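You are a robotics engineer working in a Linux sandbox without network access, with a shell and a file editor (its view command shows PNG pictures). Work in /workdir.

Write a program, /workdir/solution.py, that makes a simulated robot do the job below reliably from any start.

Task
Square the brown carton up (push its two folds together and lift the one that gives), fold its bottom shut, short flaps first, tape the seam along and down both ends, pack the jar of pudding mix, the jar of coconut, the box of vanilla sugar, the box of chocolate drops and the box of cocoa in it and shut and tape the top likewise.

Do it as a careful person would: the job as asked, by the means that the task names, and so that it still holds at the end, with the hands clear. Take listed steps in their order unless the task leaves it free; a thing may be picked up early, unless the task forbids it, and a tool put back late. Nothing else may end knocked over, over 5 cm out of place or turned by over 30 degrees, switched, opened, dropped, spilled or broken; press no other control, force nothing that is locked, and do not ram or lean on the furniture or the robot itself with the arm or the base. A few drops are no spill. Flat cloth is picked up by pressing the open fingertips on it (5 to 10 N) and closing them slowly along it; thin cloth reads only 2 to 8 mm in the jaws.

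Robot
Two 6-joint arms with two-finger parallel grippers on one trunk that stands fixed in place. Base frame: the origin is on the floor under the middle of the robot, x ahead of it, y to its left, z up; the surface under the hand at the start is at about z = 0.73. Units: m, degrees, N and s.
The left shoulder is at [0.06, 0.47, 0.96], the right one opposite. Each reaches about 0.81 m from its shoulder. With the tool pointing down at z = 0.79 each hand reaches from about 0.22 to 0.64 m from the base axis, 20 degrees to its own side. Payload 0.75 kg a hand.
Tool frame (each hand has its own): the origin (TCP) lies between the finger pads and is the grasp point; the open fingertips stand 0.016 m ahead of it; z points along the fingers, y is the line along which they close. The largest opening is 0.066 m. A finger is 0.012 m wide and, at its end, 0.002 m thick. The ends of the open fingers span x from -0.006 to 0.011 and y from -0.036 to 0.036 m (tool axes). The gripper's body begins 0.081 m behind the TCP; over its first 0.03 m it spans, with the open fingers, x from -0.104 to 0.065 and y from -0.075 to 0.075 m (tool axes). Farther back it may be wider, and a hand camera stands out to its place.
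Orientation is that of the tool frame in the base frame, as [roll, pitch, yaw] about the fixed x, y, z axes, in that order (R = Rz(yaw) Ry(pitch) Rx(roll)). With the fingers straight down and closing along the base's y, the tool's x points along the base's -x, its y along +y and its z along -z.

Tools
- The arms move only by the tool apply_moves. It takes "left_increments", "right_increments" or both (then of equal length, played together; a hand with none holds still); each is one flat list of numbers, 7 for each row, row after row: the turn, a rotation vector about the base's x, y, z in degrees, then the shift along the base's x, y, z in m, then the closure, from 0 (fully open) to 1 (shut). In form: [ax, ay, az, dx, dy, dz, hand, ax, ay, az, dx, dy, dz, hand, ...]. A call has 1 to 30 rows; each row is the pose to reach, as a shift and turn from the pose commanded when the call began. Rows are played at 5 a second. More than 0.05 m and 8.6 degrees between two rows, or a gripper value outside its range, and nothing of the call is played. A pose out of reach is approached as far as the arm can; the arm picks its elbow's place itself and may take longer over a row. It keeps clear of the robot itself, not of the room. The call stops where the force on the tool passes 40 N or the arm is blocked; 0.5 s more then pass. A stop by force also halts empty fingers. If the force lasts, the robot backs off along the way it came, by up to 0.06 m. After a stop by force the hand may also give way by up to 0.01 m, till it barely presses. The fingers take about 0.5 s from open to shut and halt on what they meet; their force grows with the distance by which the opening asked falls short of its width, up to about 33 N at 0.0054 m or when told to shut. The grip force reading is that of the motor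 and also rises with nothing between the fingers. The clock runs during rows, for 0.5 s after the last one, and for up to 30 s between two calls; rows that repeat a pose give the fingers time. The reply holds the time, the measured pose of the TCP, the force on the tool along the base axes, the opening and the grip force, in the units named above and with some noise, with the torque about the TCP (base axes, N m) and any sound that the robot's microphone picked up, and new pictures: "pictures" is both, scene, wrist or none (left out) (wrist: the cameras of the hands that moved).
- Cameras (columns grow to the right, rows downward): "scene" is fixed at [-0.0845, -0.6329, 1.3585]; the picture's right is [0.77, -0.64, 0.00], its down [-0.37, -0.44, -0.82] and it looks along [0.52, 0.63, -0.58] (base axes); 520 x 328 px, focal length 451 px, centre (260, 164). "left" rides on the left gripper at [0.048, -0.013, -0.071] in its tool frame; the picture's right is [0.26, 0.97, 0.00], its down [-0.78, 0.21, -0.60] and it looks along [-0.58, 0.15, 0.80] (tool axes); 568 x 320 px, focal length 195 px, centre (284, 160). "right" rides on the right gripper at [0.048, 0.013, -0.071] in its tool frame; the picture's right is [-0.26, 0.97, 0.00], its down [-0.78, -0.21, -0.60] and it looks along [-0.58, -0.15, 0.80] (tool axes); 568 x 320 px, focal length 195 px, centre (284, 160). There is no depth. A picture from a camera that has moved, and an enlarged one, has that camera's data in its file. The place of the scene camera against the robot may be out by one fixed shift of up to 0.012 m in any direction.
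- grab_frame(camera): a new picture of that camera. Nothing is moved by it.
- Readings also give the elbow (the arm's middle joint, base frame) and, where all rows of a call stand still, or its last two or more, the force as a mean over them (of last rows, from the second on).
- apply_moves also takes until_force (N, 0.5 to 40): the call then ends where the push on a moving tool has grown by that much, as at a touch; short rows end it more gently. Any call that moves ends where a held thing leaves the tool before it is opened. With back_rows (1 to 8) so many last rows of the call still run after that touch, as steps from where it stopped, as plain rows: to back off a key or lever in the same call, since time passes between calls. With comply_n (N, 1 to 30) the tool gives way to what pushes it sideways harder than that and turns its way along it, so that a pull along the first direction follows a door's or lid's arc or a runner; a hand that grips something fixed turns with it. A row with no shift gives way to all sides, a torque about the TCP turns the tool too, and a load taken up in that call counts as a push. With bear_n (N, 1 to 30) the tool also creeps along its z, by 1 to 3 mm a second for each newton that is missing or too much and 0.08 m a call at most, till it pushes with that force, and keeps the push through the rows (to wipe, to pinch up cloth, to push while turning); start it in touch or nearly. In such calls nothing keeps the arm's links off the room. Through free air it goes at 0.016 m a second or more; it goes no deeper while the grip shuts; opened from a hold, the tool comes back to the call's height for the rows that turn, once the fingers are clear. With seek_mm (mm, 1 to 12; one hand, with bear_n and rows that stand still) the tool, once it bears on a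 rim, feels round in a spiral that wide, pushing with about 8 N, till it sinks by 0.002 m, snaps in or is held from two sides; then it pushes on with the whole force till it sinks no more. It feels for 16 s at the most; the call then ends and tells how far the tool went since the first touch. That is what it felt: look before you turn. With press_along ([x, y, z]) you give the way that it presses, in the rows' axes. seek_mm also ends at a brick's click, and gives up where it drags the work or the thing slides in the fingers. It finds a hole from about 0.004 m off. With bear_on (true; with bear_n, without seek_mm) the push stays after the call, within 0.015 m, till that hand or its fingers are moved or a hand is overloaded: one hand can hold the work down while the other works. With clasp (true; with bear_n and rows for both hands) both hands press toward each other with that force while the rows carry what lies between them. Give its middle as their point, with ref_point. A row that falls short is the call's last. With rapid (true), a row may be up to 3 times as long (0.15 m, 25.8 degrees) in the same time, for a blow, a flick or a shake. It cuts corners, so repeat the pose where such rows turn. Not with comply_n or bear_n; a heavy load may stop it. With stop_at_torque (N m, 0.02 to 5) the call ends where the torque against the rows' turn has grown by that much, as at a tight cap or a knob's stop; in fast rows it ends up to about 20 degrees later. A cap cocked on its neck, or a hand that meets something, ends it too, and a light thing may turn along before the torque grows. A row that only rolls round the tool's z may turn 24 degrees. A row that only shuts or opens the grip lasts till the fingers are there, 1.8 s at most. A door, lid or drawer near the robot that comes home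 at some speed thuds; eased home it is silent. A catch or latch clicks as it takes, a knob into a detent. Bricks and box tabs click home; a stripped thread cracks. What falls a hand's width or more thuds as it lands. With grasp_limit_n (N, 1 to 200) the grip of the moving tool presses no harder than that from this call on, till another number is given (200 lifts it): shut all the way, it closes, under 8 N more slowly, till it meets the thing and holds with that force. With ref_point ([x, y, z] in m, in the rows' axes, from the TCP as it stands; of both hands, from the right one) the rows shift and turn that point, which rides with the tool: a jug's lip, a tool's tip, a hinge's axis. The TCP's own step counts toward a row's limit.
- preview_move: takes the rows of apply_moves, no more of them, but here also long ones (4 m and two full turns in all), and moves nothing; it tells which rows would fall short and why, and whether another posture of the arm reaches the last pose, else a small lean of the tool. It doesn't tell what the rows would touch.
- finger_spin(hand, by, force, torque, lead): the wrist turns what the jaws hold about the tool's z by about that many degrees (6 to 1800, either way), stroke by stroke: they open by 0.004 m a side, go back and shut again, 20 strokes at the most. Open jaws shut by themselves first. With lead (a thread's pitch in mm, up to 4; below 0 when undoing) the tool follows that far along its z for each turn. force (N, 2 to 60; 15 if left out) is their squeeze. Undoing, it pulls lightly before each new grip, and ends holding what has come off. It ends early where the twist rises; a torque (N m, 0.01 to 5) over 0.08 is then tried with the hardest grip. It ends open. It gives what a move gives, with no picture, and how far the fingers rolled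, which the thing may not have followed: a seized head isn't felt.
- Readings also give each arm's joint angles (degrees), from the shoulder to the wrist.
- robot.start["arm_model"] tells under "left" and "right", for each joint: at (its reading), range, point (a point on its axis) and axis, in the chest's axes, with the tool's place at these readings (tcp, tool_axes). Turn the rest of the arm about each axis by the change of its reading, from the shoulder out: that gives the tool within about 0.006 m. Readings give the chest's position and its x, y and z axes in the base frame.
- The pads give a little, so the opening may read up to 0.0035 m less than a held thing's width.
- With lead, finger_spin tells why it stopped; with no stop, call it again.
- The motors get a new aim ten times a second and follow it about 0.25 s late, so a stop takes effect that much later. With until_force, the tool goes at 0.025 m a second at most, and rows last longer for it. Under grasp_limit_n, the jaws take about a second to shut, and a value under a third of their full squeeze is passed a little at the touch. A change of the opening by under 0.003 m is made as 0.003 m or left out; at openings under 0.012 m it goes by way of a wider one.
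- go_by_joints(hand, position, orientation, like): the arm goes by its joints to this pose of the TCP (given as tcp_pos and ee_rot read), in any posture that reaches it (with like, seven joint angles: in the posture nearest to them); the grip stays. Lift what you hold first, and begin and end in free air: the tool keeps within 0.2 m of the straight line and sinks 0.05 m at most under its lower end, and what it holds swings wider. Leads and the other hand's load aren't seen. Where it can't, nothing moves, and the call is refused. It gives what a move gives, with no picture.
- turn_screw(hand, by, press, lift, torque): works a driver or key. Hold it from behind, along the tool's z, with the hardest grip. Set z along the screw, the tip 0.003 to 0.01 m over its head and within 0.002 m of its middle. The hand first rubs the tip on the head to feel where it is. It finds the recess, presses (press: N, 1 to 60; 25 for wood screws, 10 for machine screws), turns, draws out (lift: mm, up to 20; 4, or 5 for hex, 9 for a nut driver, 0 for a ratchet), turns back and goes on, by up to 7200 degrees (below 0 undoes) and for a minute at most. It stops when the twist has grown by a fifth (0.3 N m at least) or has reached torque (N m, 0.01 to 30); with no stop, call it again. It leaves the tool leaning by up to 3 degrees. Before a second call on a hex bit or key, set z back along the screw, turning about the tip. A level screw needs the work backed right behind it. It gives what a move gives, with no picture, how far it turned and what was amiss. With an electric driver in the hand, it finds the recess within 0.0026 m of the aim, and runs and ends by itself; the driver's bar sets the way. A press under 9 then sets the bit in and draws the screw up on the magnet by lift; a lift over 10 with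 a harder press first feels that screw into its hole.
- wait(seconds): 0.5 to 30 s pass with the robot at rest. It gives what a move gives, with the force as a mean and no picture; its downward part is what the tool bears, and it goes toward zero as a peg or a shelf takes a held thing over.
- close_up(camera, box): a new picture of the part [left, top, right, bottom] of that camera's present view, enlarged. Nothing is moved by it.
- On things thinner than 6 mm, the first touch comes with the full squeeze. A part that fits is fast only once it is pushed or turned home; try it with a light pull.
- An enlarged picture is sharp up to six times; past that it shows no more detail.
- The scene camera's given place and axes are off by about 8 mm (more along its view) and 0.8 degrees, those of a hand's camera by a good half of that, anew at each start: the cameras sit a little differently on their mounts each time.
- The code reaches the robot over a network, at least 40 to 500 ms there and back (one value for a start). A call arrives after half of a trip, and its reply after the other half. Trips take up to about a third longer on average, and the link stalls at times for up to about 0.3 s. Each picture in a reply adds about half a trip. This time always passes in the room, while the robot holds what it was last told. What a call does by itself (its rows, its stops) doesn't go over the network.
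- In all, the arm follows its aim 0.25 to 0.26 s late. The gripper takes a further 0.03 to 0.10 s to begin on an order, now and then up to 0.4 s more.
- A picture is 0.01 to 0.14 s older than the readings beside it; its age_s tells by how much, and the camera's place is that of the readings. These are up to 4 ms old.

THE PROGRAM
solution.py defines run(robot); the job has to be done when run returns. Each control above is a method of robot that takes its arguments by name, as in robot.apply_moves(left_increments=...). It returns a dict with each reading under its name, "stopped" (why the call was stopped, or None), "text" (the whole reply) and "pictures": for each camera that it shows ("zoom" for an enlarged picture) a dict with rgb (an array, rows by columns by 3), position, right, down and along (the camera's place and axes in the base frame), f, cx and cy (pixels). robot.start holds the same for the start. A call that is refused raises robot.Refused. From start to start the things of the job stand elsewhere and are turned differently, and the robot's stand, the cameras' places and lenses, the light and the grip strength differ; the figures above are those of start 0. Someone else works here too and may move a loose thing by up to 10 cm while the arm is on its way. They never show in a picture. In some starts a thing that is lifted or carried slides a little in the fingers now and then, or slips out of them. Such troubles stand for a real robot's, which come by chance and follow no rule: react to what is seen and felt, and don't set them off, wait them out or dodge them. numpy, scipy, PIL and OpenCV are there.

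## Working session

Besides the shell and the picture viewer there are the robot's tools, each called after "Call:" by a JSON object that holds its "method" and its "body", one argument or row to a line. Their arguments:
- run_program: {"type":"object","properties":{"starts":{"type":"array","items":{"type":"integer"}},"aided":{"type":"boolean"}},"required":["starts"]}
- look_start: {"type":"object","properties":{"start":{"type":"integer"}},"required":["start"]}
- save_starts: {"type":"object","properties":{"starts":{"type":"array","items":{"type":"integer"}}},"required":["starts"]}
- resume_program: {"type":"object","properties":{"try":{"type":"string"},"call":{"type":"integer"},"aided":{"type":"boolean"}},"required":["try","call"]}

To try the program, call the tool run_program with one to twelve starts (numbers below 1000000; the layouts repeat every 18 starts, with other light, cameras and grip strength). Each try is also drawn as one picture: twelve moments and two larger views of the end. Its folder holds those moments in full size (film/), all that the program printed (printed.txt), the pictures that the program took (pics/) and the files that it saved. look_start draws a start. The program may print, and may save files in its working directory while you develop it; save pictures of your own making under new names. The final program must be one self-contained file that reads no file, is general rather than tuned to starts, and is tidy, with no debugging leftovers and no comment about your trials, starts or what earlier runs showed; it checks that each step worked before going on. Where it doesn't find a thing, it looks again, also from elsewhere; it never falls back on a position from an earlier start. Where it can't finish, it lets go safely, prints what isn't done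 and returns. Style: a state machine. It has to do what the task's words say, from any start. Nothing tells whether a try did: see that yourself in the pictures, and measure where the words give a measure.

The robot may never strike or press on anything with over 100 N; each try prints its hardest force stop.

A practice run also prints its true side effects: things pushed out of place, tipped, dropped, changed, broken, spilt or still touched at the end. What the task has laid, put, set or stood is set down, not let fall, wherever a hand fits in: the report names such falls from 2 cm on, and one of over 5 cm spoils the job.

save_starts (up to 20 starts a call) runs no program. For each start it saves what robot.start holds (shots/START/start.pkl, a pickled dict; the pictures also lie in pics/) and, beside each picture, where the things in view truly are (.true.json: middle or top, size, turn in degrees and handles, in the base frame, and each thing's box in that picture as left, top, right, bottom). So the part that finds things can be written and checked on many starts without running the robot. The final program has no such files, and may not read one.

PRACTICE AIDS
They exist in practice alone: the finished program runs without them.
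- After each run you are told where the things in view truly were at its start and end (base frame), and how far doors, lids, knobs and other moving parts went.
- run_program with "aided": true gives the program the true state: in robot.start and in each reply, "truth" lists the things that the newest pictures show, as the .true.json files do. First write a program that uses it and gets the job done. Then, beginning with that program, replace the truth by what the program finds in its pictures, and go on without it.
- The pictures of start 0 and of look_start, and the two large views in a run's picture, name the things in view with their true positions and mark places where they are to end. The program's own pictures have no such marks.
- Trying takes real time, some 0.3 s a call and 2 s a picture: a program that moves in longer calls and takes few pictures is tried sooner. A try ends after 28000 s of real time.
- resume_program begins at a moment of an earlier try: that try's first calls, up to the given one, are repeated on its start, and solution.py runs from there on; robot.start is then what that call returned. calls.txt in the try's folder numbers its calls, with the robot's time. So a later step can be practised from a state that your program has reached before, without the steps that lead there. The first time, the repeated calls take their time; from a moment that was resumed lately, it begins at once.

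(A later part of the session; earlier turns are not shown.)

```bash
cd /workdir && cat src/c_vis.py
```

```text
# ---------------------------------------------------------------- seeing

LENS = {LEFT: np.array([0.048, -0.013, -0.071]), RIGHT: np.array([0.048, 0.013, -0.071])}
LENS_AXES = {LEFT: np.array([[.2567, .9665, 0], [-.7748, .206, -.5977], [-.5778, .153, .8017]]),
             RIGHT: np.array([[-.2567, .9665, 0], [-.7748, -.206, -.5977], [-.5778, -.153, .8017]])}
WRIST_FOCAL, WRIST_PICTURE = 195., (568, 320)
# How far joint zeros, a camera's place and its turn may be out.
HAND_SPREAD = np.array([1, 0.5, 0.5, 2.5, 2, 2] + [0.004] * 3 + [0.45] * 3)
SCENE_SPREAD = np.array([0.012] * 3 + [0.8] * 3)
# The outlines of the fingers, shut and open, in the left hand's picture.
FINGER_OUTLINES = [([(290, 113), (190, 140), (110, 115), (20, 230), (20, 330), (290, 330)],
                    [(234, 95), (130, 92), (0, 85), (-50, 230), (-50, 330), (145, 330)]),
                   ([(284, 113), (385, 175), (440, 175), (540, 230), (540, 330), (284, 330)],
                    [(335, 128), (480, 185), (540, 200), (620, 230), (620, 330), (350, 330)])]
STAND_EDGE = np.array([[0.135, y, 0.8, 0.03] for y in np.arange(-0.7, 0.7, 0.04)])
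# The range of hue, and the least strength, of each colour.
COLOURS = {'brown': (30, 70, 0.26), 'yellow': (66, 105, 0.26), 'red': (-35, 27, 0.2), 'green': (105, 200, 0.12),
           'warm': (-30, 75, 0.26), 'pudding': (25, 50, 0.22), 'tape': (45, 85, 0.75)}
CELL = 0.004
GOOD_FIT = 0.55


def soft(value, low, high, width):
    return np.clip(np.minimum(value - low, high - value) / width + 0.5, 0, 1)


def sample(image, at):
    return map_coordinates(image, [at[..., 1], at[..., 0]], order=1, mode='nearest')


def finger_mask(hand, opening):
    mask = np.zeros(WRIST_PICTURE[::-1], np.uint8)
    for shut, wide in FINGER_OUTLINES:
        outline = np.array(shut) + np.subtract(wide, shut) * opening / OPEN
        if hand == RIGHT:
            outline[:, 0] = WRIST_PICTURE[0] - outline[:, 0]
        cv2.fillPoly(mask, [outline.astype(np.int32)], 1)
    return cv2.dilate(mask, np.ones((7, 7), np.uint8))


def lens_pose(hand, q, errors):
    """Place and axes of a hand's camera, from the read joint angles and the hand's errors."""
    arm = links(hand, q + errors[:6])
    return arm.p + arm.R @ (LENS[hand] + errors[6:9]), LENS_AXES[hand] @ (arm.R @ turn(errors[9:])).T


def project(points, pose, focal=WRIST_FOCAL, centre=np.divide(WRIST_PICTURE, 2)):
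    local = (points - pose[0]) @ pose[1].T
    return local[..., :2] / np.maximum(local[..., 2:], 1e-3) * focal + centre - 0.5, local[..., 2]


def gaze(hand, target, azimuth, dip, distance, roll=0):
    """The goal from which a hand's camera sees the target just over its open fingertips."""
    ray = tool(azimuth, dip, roll)
    R = ray @ Ry(22)
    return Goal(target - ray[:, 2] * distance - R @ LENS[hand], R, OPEN)


class View:
    """A picture, with the robot's own parts masked out."""
    weight, spacing, inset = 1, 6, 0.5

    def __init__(self, camera, picture, rig, errors):
        self.camera, self.rgb = camera, picture['rgb']
        self.focal, self.centre = picture['f'], np.array([picture['cx'], picture['cy']])
        self.given = np.array(picture['position']), np.array([picture[k] for k in ('right', 'down', 'along')])
        self.blind = np.zeros(self.rgb.shape[:2], np.uint8)
        self.scores = {}
        balls = [STAND_EDGE] + [rig.arm[hand].balls(rig.joints(hand), laden=False) for hand in HANDS if hand != camera]
        if camera in HANDS:
            self.q, self.opening = rig.arm[camera].read_joints(rig.reading), rig.opening(camera)
            self.blind = finger_mask(camera, self.opening)
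            balls.append(moved(rig.arm[camera].load, *rig.pose(camera)))
        self.pose = self.corrected(errors)
        balls = np.vstack(balls)
        for at, depth, radius in zip(*self.project(balls[:, :3]), balls[:, 3]):
            if depth > 0.03 and np.abs(at).max() < 2000:
                cv2.circle(self.blind, at.astype(int).tolist(), int(1.3 * radius * self.focal / depth) + 3, 1, -1)

    def corrected(self, errors):
        p, axes = self.given
        if self.camera not in HANDS:
            return p + errors[:3], turn(errors[3:]) @ axes
        read, true = lens_pose(self.camera, self.q, np.zeros(12)), lens_pose(self.camera, self.q, errors)
        return true[0] + p - read[0], axes @ np.linalg.solve(read[1], true[1])

    def project(self, points, pose=None):
        return project(points, pose or self.pose, self.focal, self.centre)

    @cached_property
    def colours(self):
        """Hue, strength of colour and brightness of each pixel, freed of the light's cast."""
        light = cv2.GaussianBlur(self.rgb.astype(np.float32), (0, 0), 0.7) + 4
        ratios, bright = -np.diff(np.log(light), axis=2), light.max(2)
        grey = (np.abs(ratios).max(2) < 0.2) & (bright > 70) & (bright < 245) & (self.blind == 0)
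        if grey.sum() > 500:
            ratios -= np.median(ratios[grey], axis=0)
        hue = wrap(np.degrees(np.arctan2(ratios[..., 1], ratios[..., 0])) - 80) + 80
        return hue, np.hypot(ratios[..., 0], ratios[..., 1]), bright

    def score(self, colour):
        """How much each pixel is of that colour, from 0 to 1."""
        if colour not in self.scores:
            hue, strength, bright = self.colours
            if colour == 'bare':
                rough = cv2.morphologyEx(np.log(bright), cv2.MORPH_GRADIENT, np.ones((3, 3), np.uint8))
                plain = np.maximum(soft(strength, -1, 0.25, 0.1), soft(hue, 35, 72, 6) * soft(strength, 0, 0.9, 0.1))
                self.scores[colour] = plain * soft(rough, -1, 0.3, 0.1) * (bright > 45)
            else:
                low, high, least = COLOURS[colour]
                score = soft(hue, low, high, 10) * soft(strength, least, 9, least / 2)
                gaps = np.ones((5, 5) if colour in ('yellow', 'red', 'green') else (1, 1), np.uint8)
                self.scores[colour] = cv2.morphologyEx(score, cv2.MORPH_CLOSE, gaps)
        return self.scores[colour]

    def shows(self, colour, points):
        """The score of a colour at points; not a number where they are out of sight."""
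        pixels, depth = self.project(points)
        inside = ((pixels > 1) & (pixels < np.subtract(self.blind.shape[::-1], 2))).all(-1) & (depth > 0.03)
        return np.where(inside & (sample(self.blind, pixels) == 0), sample(self.score(colour), pixels), np.nan)


class FingerView(View):
    """A hand's open fingertips, dark against the mean of many pictures, seen in its tool frame."""
    weight, spacing, inset = 3, 3, 0

    def __init__(self, views):
        self.camera, self.focal, self.centre = views[0].camera, views[0].focal, views[0].centre
        grey = np.mean([view.rgb.mean(2) for view in views], axis=0)
        dark, light = np.percentile(grey[100:200, 150:420], 20), np.median(grey[90:170, 250:320])
        self.dark = np.clip((light - grey) / (light - dark) * 1.6 - 0.4, 0, 1)
        self.blind = np.ones_like(views[0].blind)
        self.blind[70:200, 150:420] = 0
        inner = np.mean([view.opening for view in views]) / 2 + 0.0005
        sections = (0.016, 0.005, 0.0003), (-0.024, 0.0129, 0.0185)
        self.parts = [np.array([[0.0031 + x, side * (inner + y), z] for z, half, thick in sections
                                for x in (-half, half) for y in (0, thick)]) for side in (-1, 1)]

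    def corrected(self, errors):
        return LENS[self.camera] + errors[6:9], LENS_AXES[self.camera] @ turn(errors[9:]).T

    def score(self, colour):
        return self.dark


class Edges(NamedTuple):
    """Points of a model's outline, each between two of its corners, and where a picture shows them."""
    first: np.ndarray
    second: np.ndarray
    share: np.ndarray
    outward: np.ndarray
    found: np.ndarray
    sought: int

    def misses(self, view, pose, corners):
        points = corners[self.first] * (1 - self.share) + corners[self.second] * self.share
        return ((view.project(points, pose)[0] - self.found) * self.outward).sum(1)


def find_edges(view, pose, parts, colour, reach):
    """Seeks the outline of convex parts in a picture, up to `reach` pixels to either side."""
    size, corners = np.array(view.blind.shape[::-1]), np.vstack(parts)
    pixels, depth = view.project(corners, pose)
    covered, rows, begin = np.zeros_like(view.blind), [np.zeros((0, 5))], 0
    for part in parts:
        own = np.arange(begin, begin + len(part))
        begin += len(part)
        if depth[own].min() < 0.02:
            continue
        hull = own[cv2.convexHull(pixels[own].astype(np.float32), returnPoints=False).ravel()]
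        cv2.fillConvexPoly(covered, np.round(pixels[hull] * 16).astype(np.int32), 1, shift=4)
        for a, b in zip(hull, np.roll(hull, -1)):
            side = pixels[b] - pixels[a]
            count = int(min(norm(side), 600) / view.spacing + 0.8)
            if count:
                outward = unit([side[1], -side[0]])
                outward *= np.sign(outward @ (pixels[a] - pixels[own].mean(0)))
                rows.append(np.c_[np.tile([a, b, *outward], (count, 1)), (np.arange(count) + 0.5) / count])
    rows = np.vstack(rows)
    a, b, outward, share = rows[:, 0].astype(int), rows[:, 1].astype(int), rows[:, 2:4], rows[:, 4:]
    at = view.project(corners[a] * (1 - share) + corners[b] * share, pose)[0]
    keep = (((at > 2) & (at < size - 3)).all(1) & (sample(view.blind, at) == 0)
            & (sample(covered, at + outward * 2) == 0) & (sample(covered, at + outward * 5) == 0))
    a, b, outward, share, at = a[keep], b[keep], outward[keep], share[keep], at[keep]
    offsets = np.arange(-reach - 4, reach + 4.1)
    lines = at[:, None] + outward[:, None] * offsets[:, None]
    sums = np.cumsum(sample(view.score(colour), lines), axis=1)
    drop = (sums[:, 3:-5] - sums[:, :-8] - sums[:, 7:-1] + sums[:, 4:-4]) / 3
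    hidden = (sample(view.blind, lines) > 0) | ((lines < 1) | (lines > size - 2)).any(2)
    drop[hidden[:, 4:-4] | hidden[:, 1:-7] | hidden[:, 7:-1]] = 0
    best = np.argmax(drop * (1 - 0.3 * (offsets[4:-4] / reach) ** 2), axis=1)
    keep, offset = drop[np.arange(len(best)), best] > 0.4, offsets[4:-4][best]
    lines = at[:, None] + outward[:, None] * (offset[:, None] + np.arange(-2.5, 2.6))[..., None]
    slope = np.maximum(-np.diff(sample(view.score(colour), lines), axis=1), 0) + 1e-6
    found = at + outward * (offset + slope @ np.arange(-2, 2.1) / slope.sum(1) + view.inset)[:, None]
    return Edges(a[keep], b[keep], share[keep], outward[keep], found[keep], len(at))


class Fit(NamedTuple):
    x: np.ndarray
    quality: float     # the share of the visible outline that the pictures bear out
    doubt: np.ndarray  # the standard error of each number


def fit(views, model, x, spread, colour, reaches):
    """Fits the numbers x, known to within `spread`; model(x) gives parts and camera pose for each view."""
    x, spread = np.array(x, float), np.array(spread, float)
    guess, quality, normal = x.copy(), 0., np.eye(len(x))
    for reach in reaches:
        edges = [find_edges(view, pose, parts, colour, reach) for view, (parts, pose) in zip(views, model(x))]

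        def misses(x):
            return np.concatenate([edge.misses(view, pose, np.vstack(parts))
                                   for view, edge, (parts, pose) in zip(views, edges, model(x))])

        miss = misses(x)
        if len(miss) < 8:
            return Fit(x, 0., spread)
        slopes = np.array([(misses(x + nudge) - miss) * 100 for nudge in np.diag(spread) / 100]).T
        trust = np.concatenate([np.full(len(edge.first), view.weight) for view, edge in zip(views, edges)])
        change, scale = np.zeros(len(x)), max(0.8, reach / 6)
        for _ in range(6):
            weights = trust / (scale ** 2 + (miss + slopes @ change) ** 2) / 9
            normal = slopes.T @ (slopes * weights[:, None]) + np.eye(len(x))
            change = np.linalg.solve(normal, -slopes.T @ (weights * miss) - (x - guess) / spread)
        x = x + change * spread
        quality = (np.abs(miss + slopes @ change) < 1.8).sum() / sum(edge.sought for edge in edges)
    return Fit(x, quality, np.sqrt(np.diag(np.linalg.inv(normal))) * spread)


def placed(parts, x, y, yaw):
    return [on_table(x, y) + part @ Rz(yaw).T for part in parts]


def fit_shape(views, shape, x, spread, colour, reaches):
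    """Fits x, y, yaw and whatever else shape() takes."""
    def model(x):
        parts = placed(shape(*x[3:]), *x[:3])
        return [(parts, view.pose) for view in views]
    return fit(views, model, x, spread, colour, reaches)


class Chart:
    """How much of a colour the views show, on average, in each cell of a level plane."""

    def __init__(self, views, colour, height, area):
        self.corner = np.array([area[0], area[2]])
        self.xy = np.stack(np.meshgrid(np.arange(*area[:2], CELL), np.arange(*area[2:], CELL)), axis=2)
        points = np.dstack([self.xy, np.full(self.xy.shape[:2], TABLE + height)])
        total, self.seen = 0, 0
        for view in views:
            pixels, depth = view.project(points)
            pixels = np.clip(pixels, -9, 2000).astype(np.float32)
            weight = cv2.remap(1 - view.blind, pixels, None, cv2.INTER_NEAREST) * (depth > 0.03) / (np.abs(depth) + 0.2)
            total = total + weight * cv2.remap(view.score(colour).astype(np.float32), pixels, None, cv2.INTER_LINEAR)
            self.seen = self.seen + weight
        self.share = (total / np.maximum(self.seen, 1e-6)).astype(np.float32)

    def matches(self, parts, yaws, count=1):
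        """The places (x, y, yaw, contrast) where the parts' footprint stands out best from its rim."""
        half = int(np.linalg.norm(np.vstack(parts)[:, :2], axis=1).max() / CELL) + 5
        contrast = []
        for yaw in yaws:
            inside = np.zeros((len(parts), 2 * half + 1, 2 * half + 1), np.uint8)
            for mask, part in zip(inside, placed(parts, 0, 0, yaw)):
                outline = cv2.convexHull(np.round((part[:, :2] / CELL + half) * 16).astype(np.int32))
                cv2.fillConvexPoly(mask, outline, 1, shift=4)
            rim = cv2.dilate(inside.max(0), np.ones((7, 7), np.uint8)) - inside.max(0)
            kernel = np.mean([mask / mask.sum() for mask in inside], axis=0) - 0.6 * rim / rim.sum()
            contrast.append(cv2.filter2D(self.share, -1, kernel, borderType=cv2.BORDER_CONSTANT))
        best, which, places = np.max(contrast, axis=0), np.argmax(contrast, axis=0), []
        for _ in range(count):
            cell = np.unravel_index(best.argmax(), best.shape)
            places.append(np.array([*self.xy[cell], yaws[which[cell]], best[cell]]))
            best[np.linalg.norm(self.xy - self.xy[cell], axis=2) < 0.04] = -1
        return places

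    def around(self, x, y, radius):
        return self.share[np.linalg.norm(self.xy - [x, y], axis=2) < radius]


class Sight:
    """The cameras, and the errors of their mounts and of the arms' joint zeros."""

    def __init__(self, rig):
        self.rig = rig
        self.errors = {LEFT: np.zeros(12), RIGHT: np.zeros(12), 'scene': np.zeros(6)}

    def look(self, *cameras):
        return [View(camera, self.rig.call('grab_frame', camera=camera)['pictures'][camera], self.rig,
                     self.errors[camera]) for camera in cameras]

    def telling_goals(self, hand, outline, count):
        """Goals whose pictures of an outline on the table together tell most about a hand's errors."""
        dice, mask, middle, options = np.random.default_rng(1), finger_mask(hand, OPEN), outline.mean(0), []
        spread = np.r_[HAND_SPREAD, 0.01, 0.01, 1]

        def picture(q, x):
            points = middle + (outline - middle) @ Rz(x[14]).T + [x[12], x[13], 0]
            return project(points, lens_pose(hand, q, x[:12]))[0]

        for _ in range(3000):
            goal = gaze(hand, middle + np.r_[dice.uniform(-0.07, 0.07, 2), 0],
                        heading(middle - SHOULDER[hand]) + dice.uniform(-60, 60), dice.uniform(25, 80),
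                        dice.uniform(0.2, 0.42), dice.uniform(-110, 110))
            q = joints_for(hand, goal.p, goal.R)
            if not easy(q) or self.rig.room(hand, q) < 0.03:
                continue
            pixels = picture(q, np.zeros(15))
            seen = ((pixels > 4) & (pixels < np.subtract(WRIST_PICTURE, 4))).all(1) & (sample(mask, pixels) == 0)
            if seen.mean() > 0.55:
                slopes = np.array([(picture(q, nudge) - pixels)[seen].ravel() * 50 for nudge in np.diag(spread) / 100])
                options.append((slopes @ slopes.T, q, goal))
            if len(options) == 120:
                break
        known, chosen = np.eye(15), []
        for _ in range(min(count, len(options))):
            chosen.append(options.pop(np.argmax([np.linalg.slogdet(known + gain)[1] for gain, _, _ in options])))
            known += chosen[-1][0]
        start = self.rig.arm[hand].q
        tour = min(itertools.permutations(chosen), key=lambda tour: np.abs(
            np.diff([start] + [q for _, q, _ in tour], axis=0)).max(1, initial=0).sum())
        return [goal for _, _, goal in tour]

    def calibrate(self, views, parts, place):
        """Finds the errors together with the place (x, y, yaw) of a known brown shape."""
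        fingers = [FingerView([view for view in views if view.camera == hand]) for hand in HANDS]

        def errors(x):
            return {LEFT: x[3:15], RIGHT: x[15:27], 'scene': x[27:]}

        def model(x):
            shape = placed(parts, *x[:3])
            return [(getattr(view, 'parts', shape), view.corrected(errors(x)[view.camera])) for view in views + fingers]

        found = fit(views + fingers, model, np.r_[place[:3], np.zeros(30)],
                    np.r_[0.04, 0.04, 6, HAND_SPREAD, HAND_SPREAD, SCENE_SPREAD], 'brown', [30, 20, 14, 9, 6, 4, 3])
        if found.quality < 0.6:
            raise Trouble('the pictures of the carton do not agree')
        self.errors = errors(found.x)
        for hand in HANDS:
            self.rig.arm[hand].rezero(self.errors[hand][:6])
        for view in views:
            view.pose = view.corrected(self.errors[view.camera])
        return found.x[:3]


# ---------------------------------------------------------------- the things

CARD, FLAP, LENGTH, WIDTH = 0.0035, 0.075, 0.22, 0.15
LEAFLET_LEAN = 32


def lying_carton(opened=2.):
    """The carton on its front wall, opened by an angle: x runs along its folds, y to the left."""
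    rising, facing = Z * sin(opened) - Y * cos(opened), Y * sin(opened) + Z * cos(opened)
    corner = Z * CARD - Y * LENGTH / 2 - X * 0.1255
    walls = [(corner, Y * LENGTH, -Z, 0), (corner + rising * WIDTH, Y * LENGTH, Z, 0),
             (corner + Y * LENGTH, rising * WIDTH, facing, CARD), (corner, rising * WIDTH, -facing, CARD)]
    return [slab(origin + X * inset, X * (0.251 - 2 * inset), across, outward * CARD)
            for origin, across, outward, inset in walls]


@dataclass
class Thing:
    """Something on the table, found by the colour of the parts that mark it."""
    name: str
    colour: str
    size: tuple
    marks: list
    level: float
    yaws: range
    waist: float = None       # its width where it is held
    balls: np.ndarray = None  # its shape, to keep clear when it is carried
    place: np.ndarray = None

    def __post_init__(self):
        length, width, height = self.size
        if self.balls is None:
            self.waist = width
            self.balls = np.array([[x * (length / 2 - 0.018), y * (width / 2 - 0.018), z, 0.02]
                                   for x in (-1, 1) for y in (-1, 1) for z in (0.02, height - 0.02)])

    @property
    def turns(self):
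        """Whether its yaw matters."""
        return len(self.yaws) > 1

    def box(self):
        return standing_box(*self.place, self.size[0] / 2, self.size[1] / 2, self.size[2])

    def fit(self, views, place):
        """The best fit near a place; if it is poor, other yaws are tried."""
        best = None
        for more in (0, 90, 30, -30, 60, -60) if self.yaws[-1] > 90 else (0, 10, -10) if self.turns else (0,):
            found = fit_shape(views, lambda: self.marks, np.add(place, [0, 0, more]), [0.01, 0.01, 12], self.colour,
                              [14, 9, 6, 4, 3])
            best = found if best is None or found.quality > best.quality else best
            if best.quality > 0.85:
                break
        return best

    def candidates(self, views, area, count=1):
        """Fitted places, the likeliest first."""
        fits, level = [], [mark for mark in self.marks if mark[:, 2].min() < self.level]
        for *place, contrast in Chart(views, self.colour, self.level, area).matches(level, self.yaws, count):
            if contrast > 0.15 or not fits:
                found = self.fit(views, place)
                fits.append(found._replace(quality=found.quality * min(1, contrast / 0.4)))
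        return sorted(fits, key=lambda found: -found.quality)


def jar(name):
    return Thing(name, 'yellow', (0.054, 0.054, 0.066), [drum(0, 0, 0.0259, 0.057, 0.066)], 0.062, range(1))


def brownness(jar, views):
    """How much of a jar's side the views show in the brown of pudding mix."""
    total, count, foot = 0., 1., on_table(*jar.place[:2])
    for view in views:
        toward = view.pose[0] - foot
        side = np.array([foot + Rz(heading(toward) + angle) @ [0.024, 0, z]
                         for angle in range(-60, 61, 10) for z in np.arange(0.006, 0.046, 0.003)])
        scores, weight = view.shows('pudding', side), max(0, norm(unit(toward)[:2]) - 0.4) / (toward @ toward)
        total, count = total + weight * np.nansum(scores), count + weight * np.isfinite(scores).sum()
    return total / count


def packet(name, colour, length, width, height):
    shape = block([-length / 2, -width / 2, 0], [length / 2, width / 2, height])
    return Thing(name, colour, (length, width, height), [shape], height * 0.8, range(0, 180, 10))


def goods():
    """In the order of packing."""
    return [jar('jar of pudding mix'), jar('jar of coconut'), packet('box of vanilla sugar', 'yellow', 0.07, 0.04, 0.036),
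            packet('box of chocolate drops', 'red', 0.08, 0.045, 0.038), packet('box of cocoa', 'green', 0.052, 0.045, 0.062)]


def tape_gun():
    """Lying on its side; x runs from the handle to the head."""
    handle = block([-0.1535, -0.0286, 0.015], [-0.025, -0.0066, 0.043])
    balls = ([[x, -0.0176, 0.029, 0.016] for x in np.linspace(-0.14, -0.03, 6)]
             + [[0.033 + 0.03 * cos(a), 0.01 + 0.03 * sin(a), 0.029, 0.028] for a in range(0, 360, 45)]
             + [[x, y, z, 0.014] for x, y in ((0.141, -0.05), (0.125, -0.03), (0.1, -0.025)) for z in (0.015, 0.043)])
    return Thing('tape gun', 'warm', (0.31, 0.13, 0.055), [handle, drum(0.033, 0.01, 0.053, 0.005, 0.053)],
                 0.04, range(-180, 180, 6), 0.022, np.array(balls))


def leaflet():
    """Leaning back from its foot, and marked by its three darkest pictures."""
    pictures = ([(0.194, 0.235), (0.111, 0.201), (0.111, 0.145), (0.194, 0.183)],
                [(-0.004, 0.085), (-0.039, 0.106), (-0.094, 0.085), (-0.091, 0.053), (-0.059, 0.033), (-0.006, 0.057)],
                [(-0.105, 0.097), (-0.195, 0.097), (-0.195, 0.035), (-0.105, 0.035)])
    marks = [np.array([[0, y, z] for y, z in outline]) @ Ry(LEAFLET_LEAN).T for outline in pictures]
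    return Thing('leaflet', 'brown', (0.19, 0.42, 0.265), marks, 0.057, range(-40, 41, 5))


def around(place, radius):
    return place[0] - radius, place[0] + radius, place[1] - radius, place[1] + radius


def standing_carton(wall_top, shear=0., short_a=0., short_b=0., long_a=0., long_b=0.):
    """The carton on one end, x along its seam; flaps 'a' are at +x and +y, 'b' opposite."""
    along, across = X * (LENGTH / 2 + CARD), (Y + X * np.radians(shear)) * (WIDTH / 2 + CARD)
    parts = [slab(-along - across, 2 * along, 2 * across, Z * wall_top)]
    for out, half, hinge, height, angle in ((X, across, along, -CARD, short_a), (-X, across, -along, -CARD, short_b),
                                            (Y, along, across, 0, long_a), (-Y, along, -across, 0, long_b)):
        half = half - unit(half) * (CARD + 0.002)
        parts.append(slab(hinge - out * CARD - half + Z * (wall_top + height), 2 * half,
                          (Z * cos(angle) - out * sin(angle)) * FLAP, (out * cos(angle) + Z * sin(angle)) * CARD))
    return parts


class Carton:
    """What is known of the carton: how it rests, and the numbers of its shape and place."""
    HINGE = {'bottom up': 0.176, 'upright': 0.103}
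    SPREAD = {'lying': [10], 'bottom up': [3, 6, 6, 8, 8], 'on its side': [3, 1, 1, 1, 1], 'upright': [3, 6, 6, 8, 8]}

    def __init__(self, rest, numbers):
        self.rest, self.numbers = rest, np.array(numbers, float)

    @property
    def origin(self):
        return on_table(*self.numbers[:2])

    @property
    def yaw(self):
        return self.numbers[2]

    @property
    def axes(self):
        return Rz(self.yaw)

    @property
    def hinge(self):
        """The height of the upper long flaps' creases."""
        return self.HINGE[self.rest]

    def at(self, x, y, z):
        return self.origin + self.axes @ [x, y, z]

    def angle(self, out):
        """How far the upper flap on the side `out` is folded."""
        return self.numbers[4 + np.argmax(np.array([X, -X, Y, -Y]) @ out)]

    def flap_axes(self, out, angle):
        """For the upper flap on the side `out`, folded by an angle: the way to its edge, and its outer normal."""
        out = self.axes @ out
        return Z * cos(angle) - out * sin(angle), out * cos(angle) + Z * sin(angle)

    def on_flap(self, out, angle, reach, over=0.):
        """The point of that flap `reach` from the middle of its crease, and `over` its middle plane."""
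        crease = self.at(out[0] * (LENGTH + CARD) / 2, out[1] * (WIDTH + CARD) / 2, self.hinge - abs(out[0]) * CARD)
        return crease + np.dot([reach, over], self.flap_axes(out, angle))

    def shape(self, *numbers):
        if self.rest == 'on its side':
            return [(part - Z * 0.0525) @ Ry(90) + Z * 0.1135 for part in standing_carton(self.HINGE['upright'], *numbers)]
        return lying_carton(*numbers) if self.rest == 'lying' else standing_carton(self.hinge, *numbers)

    def corners(self):
        return np.vstack(self.shape(*self.numbers[3:]))

    def box(self):
        low, high = self.corners().min(0), self.corners().max(0)
        return Box(self.at(*(low + high) / 2), self.axes, (high - low) / 2)

    def measure(self, views):
        """Fits the numbers to pictures, searching more widely if need be, and tells how well they fit."""
        spread = np.r_[0.015, 0.015, 5, self.SPREAD[self.rest]]
        found = fit_shape(views, self.shape, self.numbers, spread, 'brown', [20, 12, 7, 4, 3])
        if found.quality < 0.68:
            level = min(self.box().half[2], 0.08)
            places = Chart(views, 'brown', level, around(self.numbers, 0.36)).matches(
                [self.corners()], self.yaw + np.arange(-60, 61, 6), 3)
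            for *place, _ in places:
                again = fit_shape(views, self.shape, np.r_[place, self.numbers[3:]], spread * 2, 'brown',
                                  [30, 20, 12, 7, 4, 3])
                found = again if again.quality > found.quality + 0.04 else found
        if max(found.doubt[:2]) > 0.003:
            return 0.
        if found.quality > GOOD_FIT:
            self.numbers = found.x
        return found.quality

    def taped_share(self, views):
        """The share of the seam on which the views show tape to both sides."""
        seam = np.array([[self.at(x, y, self.hinge + CARD) for y in (-0.008, 0.008)] for x in np.linspace(-0.095, 0.095, 20)])
        scores = np.fmax.reduce([view.shows('tape', seam) for view in views]).min(1)
        return (scores > 0.5).sum() / max(1, np.isfinite(scores).sum())
```

```bash
cd /workdir && cat off.py sm.sh dev.py hooks.py build.py ed.py; cat exp.py | head -30
```

```text
"""load a checkpoint of a run offline, with a kinematic robot: job=load('078_start12', call)"""
from fake import *
import os,re,sys,types,time
S.OFFLINE=True
def load(run,call,state=None):
    line=[l for l in open(f'runs/{run}/calls.txt') if l.split()[0]==str(call)][0]; clock=float(line.split()[1])
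    want=[l for l in open(f'runs/{run}/log.txt') if l.startswith('==') and f'call {call} ' in l][0].split()
    t0=os.path.getmtime(f'runs/{run}/log.txt'); ref=pickle.load(open(f'runs/{run}/survey.pkl','rb'))[2]['left'] if os.path.exists(f'runs/{run}/survey.pkl') else None
    for f in sorted(os.listdir('ck'),key=lambda f:abs(os.path.getmtime('ck/'+f)-t0)):
        if abs(float(f.split('_')[0])*5-clock)<0.6:
            job,n,truth=pickle.load(open('ck/'+f,'rb'))
            if n==call and (ref is None or np.allclose(ref,job.sight.errors['left'])): break
    else: raise SystemExit('no checkpoint')
    fk=Fake(0); v=np.array(f[:-3].split('_'),float)
    for h,q in zip(S.HANDS,(v[1:8],v[8:])):
        fk.q[h]=np.delete(q,2); fk.cmd[h]=job.rig.arm[h].sent; a=S.links(h,fk.q[h])
        fk.r.update({h+'_tcp_pos':a.p,h+'_ee_rot':Rotation.from_matrix(a.R).as_euler('xyz',degrees=True),h+'_joint angles':q,h+'_opening':job.rig.arm[h].width})
    spy=S.Spy(fk); spy.n=n; fresh=S.Job(spy)
    for o,nw in ((job.rig,fresh.rig),(job,fresh)):
        for k,v in vars(nw).items(): vars(o).setdefault(k,v)
    job.rig.robot=spy; job.rig.reading=dict(fk.r); S.JOB=job; job.true=truth; S.resumed(job)
    if state: job.state=state
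    return job
def blind():
    S.Job.sees=lambda *a:True; S.Carton.measure=lambda *a:True; S.Job.check_hold=lambda *a:None; S.Job.check_flat=lambda *a:None
def trace(hand):
    row=S.Arm.row; T=[]
    def r(a,q):
        if a.hand==hand: T.append(q.copy())
        return row(a,q)
    S.Arm.row=r; return T
# summary of a run: sh sm.sh 082
for d in runs/$1_start*; do f=$d/log.txt; echo "${d#*start}: $(grep -oE 'taped #[0-9]+ \[[^]]*\]' $f | sed -E 's/taped #[0-9]+ //' | tr '\n' ' ') share $(grep -E '^   share' $f | awk '{printf "%s ",$3}') $(grep -oE 'Not done: [^,]*|is packed' $f) $(tail -1 $f | awk '{print "t",$7,"real",$9}')"; grep -nE "^[a-z_ ]+: |CRASH|SHORT|Error" $f | grep -v "Not done" | cut -c1-${2:-110} | sed 's/^/      /' | head -${3:-6}; done
# ================= development hooks
import os, pickle, sys, time, types
np.set_printoptions(precision=3, suppress=True, linewidth=200)
_m = types.ModuleType('solmod'); sys.modules['solmod'] = _m
for _k, _v in list(globals().items()):
    if isinstance(_v, type) and _v.__module__ == Job.__module__: _v.__module__ = 'solmod'; setattr(_m, _k, _v)
class Spy:
    def __init__(s, robot): s.r = robot; s.n = 0; s.start = robot.start; s.Refused = robot.Refused; s.truth = {}; s.last = robot.start; s.note(robot.start); s.log = []
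    def note(s, r):
        for t in r.get('truth') or []: s.truth[t['name']] = dict(t, at=s.n)
    def __getattr__(s, k):
        f = getattr(s.r, k)
        def g(**a):
            s.n += 1; r = f(**a); s.last = {**s.last, **r}; s.note(r)
            if r.get('stopped'): print('   STOP call', s.n, r['stopped'][:200])
            for l in r['text'].split('\n'):
                if 'as far as the arm can' in l and k != 'preview_move': print('   SHORT call', s.n, l[-400:])
            return r
        return g
def key(r): return np.r_[r['clock'] / 5, r['left_joint angles'], r['right_joint angles']]
def save(job):
    spy = job.rig.robot; job.rig.wait(0.5); job.rig.robot = None; rd = job.rig.reading; job.rig.reading = {}
    pickle.dump((job, spy.n, spy.truth), open('/workdir/ck/' + '_'.join('%.1f' % v for v in key(spy.last)) + '.ck', 'wb')); job.rig.robot = spy; job.rig.reading = rd
def nearest(r):
    fs = [f for f in os.listdir('/workdir/ck') if f.endswith('.ck')]; d = [np.abs(np.array(f[:-3].split('_'), float) - key(r)) for f in fs]
    d = [e.max() + e[0] + e.sum() / 5 for e in d]; print('checkpoint distance', np.sort(d)[:2], 'clock', r['clock'])
    return '/workdir/ck/' + fs[int(np.argmin(d))]
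exec(open('/workdir/hooks.py').read())
def run(robot):
    import traceback
    out = sys.stdout; sys.stdout = open('log.txt', 'w', buffering=1)
    try: run_(robot)
    except Exception: traceback.print_exc(file=sys.stdout, limit=-4)
    sys.stdout = out
def run_(robot):
    spy = Spy(robot); t0 = time.time()
    if robot.start['clock'] > 0:
        f = nearest(robot.start)
        old, spy.n, truth = pickle.load(open(f, 'rb')); spy.truth = {**truth, **spy.truth}; job = Job(spy)
        for o, n in ((old.rig, job.rig), (old, job)):
            for k, v in vars(n).items(): vars(o).setdefault(k, v)
        job = old; job.rig.robot = spy; job.rig.reading = dict(robot.start); resumed(job)
    else: job = Job(spy)
    global JOB; JOB = job
    if 'experiment' in globals(): experiment(job)
    while job.state and job.state != STOP_AT:
        save(job); s = job.state; print(f'== {s} call {spy.n} t {spy.last["clock"]:.0f} real {time.time()-t0:.0f} cpu {time.process_time():.0f}', flush=True)
        job.step(); after(job, s)
    save(job); print(f'== END {job.state} call {spy.n} t {spy.last["clock"]:.0f} real {time.time()-t0:.0f} cpu {time.process_time():.0f}')
def resumed(job):
    if job.state is None: job.state = RESUME_AS
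    for t, fresh in zip(job.goods + [job.gun], goods() + [tape_gun()]): t.waist, t.balls, t.marks = fresh.waist, fresh.balls, fresh.marks
def flap_truth(spy, fresh=6):
    o = {}
    for k, t in spy.truth.items():
        if 'now' in t and 'carton' in k and t['at'] > spy.n - fresh:
            w = k.split()[2:]
            if w[1] == 'wall': o['w'] = round(180 - t['now'], 1) if w[0] == 'back' else t['now']
            elif abs(t['now']) > 0.3: o[w[0][0] + w[1][0].upper()] = t['now']
    return o
def true_carton(spy, fresh=6):
    th = flap_truth(spy, 999).get('w', 2.)
    d = np.array([0, -cos(th), sin(th)]); n = np.array([0, sin(th), cos(th)]); h = Z * CARD; V = Y * 0.11; A = []; B = []
    M = {'front': (h / 2, -Z, 0.0505), 'back': (h * 1.5 + 0.15 * d, Z, 0.0505), 'left': (h + V + 0.075 * d + 0.00175 * n, n, 0.047), 'right': (h - V + 0.075 * d - 0.00175 * n, -n, 0.047)}
    for k, t in spy.truth.items():
        if 'now' in t and 'carton' in k and t['at'] > spy.n - fresh:
            w = k.split()[2:]; c, n, e = M[w[0]]
            if w[1] == 'wall': A.append(c); B.append(t['centre']); continue
            sg = 1 if w[1] == 'top' else -1
            A += [c + sg * e * X, c + sg * (e + 0.0375 * cos(t['now'])) * X - n * 0.0375 * sin(t['now'])]; B += [t['pivot'], t['centre']]
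    if len(A) < 5: return None
    A = np.array(A); B = np.array(B); G = Rotation.align_vectors(B - B.mean(0), A - A.mean(0))[0].as_matrix(); C = B.mean(0) - G @ A.mean(0)
    if abs(G[2, 0]) < 0.7: return np.r_[C[:2], heading(G[:, 0]), np.degrees(np.arccos(min(1, G[2, 2])))]
    mid = C + G @ (M['front'][0] + M['back'][0]) / 2
    return np.r_[mid[:2], (heading(G[:, 1]) - 45) % 180 + 45, np.degrees(np.arccos(min(1, abs(G[2, 0]))))]
def note(tag, *values, look=True):
    rig = JOB.rig; spy = rig.robot; s = ''
    if look and spy.truth and not OFFLINE:
        rig.call('grab_frame', camera='scene'); t = true_carton(spy, 1); s = ' '.join(f'{k}={v}' for k, v in sorted(flap_truth(spy, 1).items())) + f' at {t}'
    mm = lambda v: v if isinstance(v, str) else (np.asarray(v) * 1000).round(1) if np.abs(v).max() < 0.3 else np.round(v, 2)
    lag = [((rig.pose(h)[0] - rig.arm[h].p) * 1000).round() for h in HANDS]
    if tag == 'roll': return print('    ', f'#{spy.n}', *[str(mm(v)).replace('. ', ' ').replace('.]', ']').replace('  ', ' ') for v in [np.round(v, 3) if np.size(v) > 1 else v for v in values]])
    print('  ', tag, f'#{spy.n}', *map(mm, values), '|', s, '| lag', *lag, 'F', *[round(norm(rig.reading[h + '_wrist_force'])) for h in HANDS])
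OFFLINE = False
def thing_error(spy, t):
    c = [v for k, v in spy.truth.items() if ('jar' if 'jar' in t.name else t.name.split()[-1]) in k]
    if not c or t.place is None: return 'unknown  '
    v = min(c, key=lambda v: norm(v['centre'][:2] - t.place[:2]))
    return f"{((t.place[:2] - v['centre'][:2]) * 1000).round()} {0 if 'jar' in t.name else wrap(t.place[2] - v['yaw'], 180):.1f} tilt {v['tilt']}"
_fit = fit; LAST = []
def fit(views, model, x, spread, colour, reaches):
    f = _fit(views, model, x, spread, colour, reaches); LAST.append(f)
    if len(x) > 20: print('calibration quality', round(f.quality, 2), 'L', f.x[3:9].round(1), (f.x[9:12]*1000).round(), 'R', f.x[15:21].round(1), (f.x[21:24]*1000).round())
    return f
def bare_views(views):
    for v in views: v.scores = {}; vars(v).pop('colours', None)
    return views
_find = Job.find_things
def find_things(job, views):
    pickle.dump((bare_views(views), job.carton, job.sight.errors, job.rig.robot.truth, job.rig.robot.log), open('survey.pkl', 'wb')); _find(job, views)
Job.find_things = find_things
_measure = Carton.measure
def measure(c, views):
    LAST.clear(); was = c.numbers.copy(); good = _measure(c, views); f = max(LAST, key=lambda f: f.quality); spread = None; spy = JOB.rig.robot; t = true_carton(spy, 3) if spy.truth else None
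    print('   measured', f'#{spy.n}', c.rest, f'q {good:.2f}/{len(LAST)}', c.numbers[:2], c.numbers[2:].round(), *(() if t is None else ('err', ((f.x[:3] - t[:3]) * [1000, 1000, 1]).round(1), ' '.join(f'{k}={v}' for k, v in sorted(flap_truth(spy, 3).items())))))
    pickle.dump((bare_views(views), c.rest, was, spread, f), open(f'm{spy.n}.pkl', 'wb'))
    return good
Carton.measure = measure
_sees = Job.sees
def sees(job, thing, views, reach=0.16):
    LAST.clear(); was = thing.place; good = _sees(job, thing, views, reach); spy = job.rig.robot
    print('   sees', f'#{spy.n}', thing.name, good, f'q {LAST[0].quality:.2f}/{len(LAST)} moved', ((thing.place - was) * [1000, 1000, 1]).round(), 'err', thing_error(spy, thing))
    if len(LAST) > 1: pickle.dump((bare_views(views), thing, was), open(f's{spy.n}.pkl', 'wb'))
    return good
Job.sees = sees
_travel = Rig.travel
def travel(rig, goals, settle=0):
    _travel(rig, goals, 0)
    for h in goals: a = rig.arm[h]; rig.robot.log.append((h, a.q.copy(), rig.joints(h) - a.q, a.way.copy(), rig.reading[h + '_wrist_force']))
    for _ in range(settle): rig.settle(*goals)
Rig.travel = travel
def after(job, state):
    spy = job.rig.robot
    if state == 'tell_jars' and spy.truth and job.state == 'clear':
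        print('   jars right:', [norm(np.array(spy.truth[t.name]['centre'][:2]) - t.place[:2]) < 0.02 for t in job.goods[:2]])
        print('  ', '; '.join(f'{t.name.split()[-1]} {thing_error(spy, t)[:-7]}' for t in job.goods + [job.gun]))
        t = spy.truth.get('carton leaflet'); b = job.rig.obstacles['leaflet']
        print('   leaflet', (b.centre - b.axes @ [0.05, 0, 0.15])[:2], round(heading(b.axes[:, 0])), t and ((np.array(t['centre']) - Rz(t['yaw'] + 90)[:, 0] * 0.0965)[:2], t['yaw'] + 90), 'edge', round(job.edge, 3), job.opening_place, job.work_place, job.packing_place)

_save = save
def save(job):
    views, job.views = job.views, []; _save(job); job.views = views
RESUME_AS = 'splay'
def gun_in_hand(job):
    spy = job.rig.robot; job.rig.call('grab_frame', camera='right'); t = spy.truth.get('red tape gun')
    if t: p, R = job.rig.pose(RIGHT); G = R @ GUN_GRASP.goal.R.T; print('   gun off (gun axes)', ((np.array(t['centre']) - p - G @ (Z * 0.029 - GUN_GRASP.goal.p)) @ G * 1000).round(1), t['yaw'], t['tilt'], 'model', round(heading(G[:, 0])), round(np.degrees(np.arccos(G[2, 2]))), 'fresh', spy.n - t['at'])
_after = after
def after(job, state):
    _after(job, state)
    if state in ('hold_shut', 'tape') and not OFFLINE and job.rig.robot.truth: gun_in_hand(job)

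def packed(job, thing):
    spy = job.rig.robot
    if OFFLINE or not spy.truth: return
    job.rig.call('grab_frame', camera='left'); job.rig.call('grab_frame', camera='scene'); t = true_carton(spy, 2); o = []
    for k, v in spy.truth.items():
        if ('jar' in k or 'box' in k) and v['at'] > spy.n - 2 and t is not None:
            p = (np.array(v['centre']) - on_table(*t[:2])) @ Rz(t[2])
            if norm(p) < 0.15: o.append(f"{k.split()[-1]} {(p * 1000).round()} {wrap(v['yaw'] - t[2], 180):.0f} tilt {v['tilt']}")
    print('   packed', SLOTS[thing.name], '|', '; '.join(o), t)

def faulted(e):
    import traceback
    if not isinstance(e, Trouble): print('CRASH', traceback.format_exc(limit=-3))
import glob,sys
src='\n\n'.join(open(f).read() for f in sorted(glob.glob('/workdir/src/*.py')))
if len(sys.argv)>1 and sys.argv[1]=='final': open('/workdir/solution.py','w').write(src)
else:
    dev=open('/workdir/dev.py').read().replace("exec(open('/workdir/hooks.py').read())",open('/workdir/hooks.py').read())
    if len(sys.argv)>2: dev+=open('/workdir/'+sys.argv[2]).read()
    open('/workdir/solution.py','w').write(src+'\nSTOP_AT=%r\n'%(sys.argv[1] if len(sys.argv)>1 else None)+dev)
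compile(open('/workdir/solution.py').read(),'solution.py','exec')
"""tiny editing helpers: from ed import *; F('d_job'); rep(a,b); between(a,b,new); W()"""
st={}
def F(n):
    if 'p' in st: W()
    st['p']=n if '.' in n else f'/workdir/src/{n}.py'; st['s']=open(st['p']).read()
def W(): open(st.pop('p'),'w').write(st['s'])
def rep(a,b):
    assert st['s'].count(a)==1,(st['s'].count(a),a); st['s']=st['s'].replace(a,b)
def between(a,b,new):
    s=st['s']; assert s.count(a)==1,(s.count(a),a); i=s.index(a); j=s.index(b,i); st['s']=s[:i]+new+s[j:]

SHOTS = []
def snap(job, roller, tag):
    rig, spy = job.rig, job.rig.robot
    views = job.sight.look('right', 'left', 'scene'); t = true_carton(spy, 3); g = spy.truth['red tape gun']
    SHOTS.append((tag, bare_views(views), rig.pose(RIGHT), job.carton, t, dict(g), dict(rig.reading, pictures=None, truth=None)))
    pickle.dump(SHOTS, open('gun.pkl', 'wb'))
    A = Rz(t[2]); o = on_table(*t[:2]) + Z * (job.carton.hinge + CARD / 2)
    print('  ', tag, 'carton', ((t[:2] - job.carton.numbers[:2]) @ A[:2, :2] * 1000).round(1), t[2:].round(1), 'gun', ((np.array(g['centre']) - o) @ A * 1000).round(), g['yaw'], g['tilt'],
          'F', (np.array(rig.reading['right_wrist_force']) @ A).round(), 'Tq', (np.array(rig.reading['right_torque']) @ A).round(2), 'L', (np.array(rig.reading['left_wrist_force']) @ A).round(), ((rig.tip(LEFT) - o) @ A * 1000).round())

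def experiment(job):
    global GUN_GRASP
    rig, carton = job.rig, job.carton; g0 = GUN_GRASP
    GUN_GRASP = g0._replace(goal=Goal(g0.goal.p - Z * 0.002, Ry(3.5) @ g0.goal.R, 0.05))
    roller, t, end = Roller(rig, carton), carton.axes[:, 0], LENGTH / 2 + CARD + ROLLER_RADIUS
    roller.to(-end - 0.02, 0.02, 70); o = roller.origin.copy()
    for force, lat in ((4, 0), (6, 0), (8, 0), (10, 0), (10, 0.012), (10, 0.022), (10, -0.015), (10, -0.025), (10, 0)):
        roller.origin = o + carton.axes[:, 1] * lat
        roller.to(-end - 0.012, -0.045, 70); roller.to(-end - 0.006, -0.055, 70)
        h = roller.to(-end, -0.052, 70, (force, 0)) + roller.to(-end, 0, 70, (force, 0))
        tq = np.array(rig.reading['right_torque']) @ carton.axes[:, 1]
        rig.call('grab_frame', camera='scene'); c = true_carton(rig.robot, 1); g = rig.robot.truth['red tape gun']; A = Rz(c[2])
        print('PASS', force, lat, h, 'Tq', round(tq, 2), 'carton', ((c[:2] - carton.numbers[:2]) @ A[:2, :2] * 1000).round(1), c[2:].round(1), 'gun', ((np.array(g['centre']) - on_table(*c[:2])) @ A * 1000).round(), g['yaw'], g['tilt'])
    roller.origin = o
    roller.to(-end - 0.012, 0.01, 70); roller.to(-0.15, 0.075, 70)
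    rig.go({LEFT: tips(carton.at(0.085, 0, carton.hinge + 0.08), tool(carton.yaw + 180, 42), OPEN)}, step=0.012); snap(job, roller, 'approach')
    roller.to(-0.1, 0.12, 70); snap(job, roller, 'higher')
    job.state = None
```

```bash
cd /workdir && python build.py None && for d in runs/082_start*; do echo "$d: $(grep -A4 '^== tip_over' $d/log.txt | grep -E 'best' | cut -c1-50 | tr '\n' ' ') $(grep -B3 '^== tip_over' $d/log.txt | grep measured | tail -1 | cut -c1-90) $(grep -oE 'edge [0-9.]+ .*' $d/log.txt)"; done; grep -A14 '^== tip_over' runs/082_start19/log.txt | cut -c1-200
```

```text
runs/082_start19:    best #349 30.16 30 -30 -1 |  | lag [-2. -0.  5.    best #349 37.5 10 -60 1 |  | lag [-2. -0.  5.]      measured #348 bottom up q 0.65/4 [ 0.422 -0.144] [157.  -1.  88.  88.  90.  87.] err [  edge 0.188 [ 0.43 -0.15  0.  ] [  0.41  -0.15 150.  ] [  0.37    0.028 140.   ]
runs/082_start21:    best #325 30.0 40 -30 -1 |  | lag [-1. -0.  5.]    best #325 37.5 10 -60 1 |  | lag [-1. -0.  5.]      measured #324 bottom up q 0.73/1 [ 0.4   -0.145] [152.   0.  88.  88.  87.  88.] err [- edge 0.132 [ 0.4  -0.15  0.  ] [  0.4   -0.15 150.  ] [  0.37    0.028 140.   ]
runs/082_start24:    best #410 30.0 40 -30 -1 |  | lag [-1. -1.  7.]    best #410 37.5 10 -60 1 |  | lag [-1. -1.  7.]      measured #409 bottom up q 0.81/1 [ 0.429 -0.142] [156.  -3.  88.  86.  89.  85.] err [- edge 0.236 [ 0.43  -0.091  0.   ] [  0.41  -0.13 150.  ] [  0.37    0.028 140.   ]
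runs/082_start25:    best #521 32.5 30 -30 -1 |  | lag [1. 0. 4.] [-    best #521 37.5 10 -60 1 |  | lag [1. 0. 4.] [-1     measured #520 bottom up q 0.86/1 [ 0.396 -0.138] [158.   0.  88.  87.  91.  86.] err [  edge 0.244 [ 0.43 -0.15  0.  ] [  0.41  -0.15 150.  ] [  0.374   0.031 140.   ]
runs/082_start27:    best #337 30.0 40 -30 -1 |  | lag [-0.  1.  4.]    best #337 37.5 10 -60 1 |  | lag [-0.  1.  4.]      measured #336 bottom up q 0.77/1 [ 0.411 -0.129] [150.   0.  88.  87.  88.  86.] err [- edge 0.232 [ 0.43  -0.096  0.   ] [  0.41  -0.13 150.  ] [  0.37    0.028 140.   ]
runs/082_start28:    best #416 27.63 40 -30 -1 |  | lag [ 0. -1.  7.    best #416 -1101.5 10 -60 1 |  | lag [ 0. -1.  7    best #425 27.8 40 -30 -1 |  | lag [-0.  0. -2.]    best #425 -1101.5 10 -60 1 |  | lag [-0.  0. -2    best #434 27.75 40 -30 -1 |  | lag [ 1. -0.  2.    best #434 -1101.5 10 -60 1 |  | lag [ 1. -0.  2     measured #433 bottom up q 0.72/1 [ 0.405 -0.117] [141.   1.  89.  90.  88.  89.] err [  edge 0.132 [ 0.43 -0.06  0.  ] [  0.41  -0.13 150.  ] [  0.37    0.028 140.   ]
runs/082_start29:    best #330 31.78 30 -30 -1 |  | lag [-0. -1.  3.    best #330 37.5 10 -60 1 |  | lag [-0. -1.  3.]      measured #329 bottom up q 0.70/1 [ 0.409 -0.125] [154.   1.  88.  87.  89.  87.] err [- edge 0.232 [ 0.43  -0.131  0.   ] [  0.41   -0.131 150.   ] [  0.37    0.028 140.   ]
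runs/082_start30:    best #442 32.5 30 -30 -1 |  | lag [0. 0. 4.] [-    best #442 32.31 10 -60 1 |  | lag [0. 0. 4.] [-     measured #441 bottom up q 0.82/1 [ 0.373 -0.125] [153.   1.  88.  87.  88.  86.] err [- edge 0.184 [ 0.43 -0.15  0.  ] [  0.41  -0.15 150.  ] [  0.37    0.028 140.   ]
runs/082_start31:   edge 0.24 [ 0.43 -0.15  0.  ] [  0.41  -0.15 150.  ] [  0.37    0.028 140.   ]
runs/082_start32:    best #355 30.0 40 -30 -1 |  | lag [-2. -3.  4.]    best #355 37.5 10 -60 1 |  | lag [-2. -3.  4.]      measured #354 bottom up q 0.78/1 [ 0.408 -0.148] [154.   1.  87.  88.  91.  86.] err [- edge 0.18 [ 0.43 -0.15  0.  ] [  0.41  -0.15 150.  ] [  0.37    0.028 140.   ]
runs/082_start34:    best #313 30.0 40 -30 -1 |  | lag [1. 2. 5.] [0    best #313 37.5 10 -60 1 |  | lag [1. 2. 5.] [0.     measured #312 bottom up q 0.70/1 [ 0.414 -0.13 ] [149.   3.  87.  86.  87.  89.] err [8 edge 0.244 [ 0.43  -0.131  0.   ] [  0.41   -0.131 150.   ] [  0.374   0.031 140.   ]
runs/082_start35:    best #360 28.58 40 -30 -1 |  | lag [-0. -2.  7.    best #360 37.5 10 -60 1 |  | lag [-0. -2.  7.]      measured #359 bottom up q 0.77/1 [ 0.414 -0.153] [150.   2.  88.  85.  87.  87.] err [- edge 0.132 [ 0.43 -0.15  0.  ] [  0.41  -0.15 150.  ] [  0.37    0.028 140.   ]
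== tip_over call 349 t 674 real 1045 cpu 19
   best #349 30.16 30 -30 -1 |  | lag [-2. -0.  5.] [-1.  0. -0.] F 7 3
   best #349 37.5 10 -60 1 |  | lag [-2. -0.  5.] [-1.  0. -0.] F 7 3
   clasped #354 | bB=90.3 bT=1.4 fB=90.2 lB=90.0 lT=-0.4 w=87.6 at [  0.425  -0.144 155.612   0.036] | lag [6. 3. 2.] [ 1. -2. -1.] F 26 23
   turned #356 | bB=90.2 bT=1.2 fB=90.2 lB=89.9 lT=-0.4 rT=0.6 w=87.5 at [  0.406  -0.109 176.942  91.971] | lag [ 5.  3. -2.] [ 4. -3. -0.] F 10 22
   released #358 | bB=90.2 bT=1.2 fB=90.2 lB=89.9 rT=0.6 w=87.6 at [  0.402  -0.107 174.387  87.481] | lag [ 2. -1. -0.] [ 0.  1. -1.] F 19 17
== judge_rest call 359 t 695 real 1090 cpu 20
   measured #363 on its side q 0.66/4 [ 0.412 -0.027] [-5. -0.  0. -0. -0. -0.] err [  10.4   80.8 -179.9] bB=90.2 bT=1.2 fB=90.2 lB=89.9 rB=89.9 rT=0.6 w=87.6
   measured #363 bottom up q 0.38/4 [ 0.422 -0.144] [157.  -1.  88.  88.  90.  87.] err [ 1.7 82.2  0.6] bB=90.2 bT=1.2 fB=90.2 lB=89.9 rB=89.9 rT=0.6 w=87.6
== stand call 364 t 705 real 1107 cpu 20
   best #364 37.7 right 15 -1.0 8 |  | lag [-1.  1. -2.] [-0.  2.  1.] F 5 6
   hanging #372 | bB=90.2 bT=1.2 fB=90.2 lB=89.9 lT=-5.2 rT=0.6 w=87.6 at [  0.371   0.022 137.242   5.906] | lag [-1. -1. -2.] [ 1. -1. -1.] F 6 6
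== judge_rest call 376 t 730 real 1152 cpu 21
   measured #380 upright q 0.87/1 [0.37  0.024] [137.  -2.   1.   2.   0.   1.] err [ 3.4 -1.5  0.1] bB=90.1 bT=1.2 fB=90.2 lB=89.9 lT=-0.5 rB=89.9 rT=0.6 w=87.6
== splay call 381 t 736 real 1161 cpu 21
```

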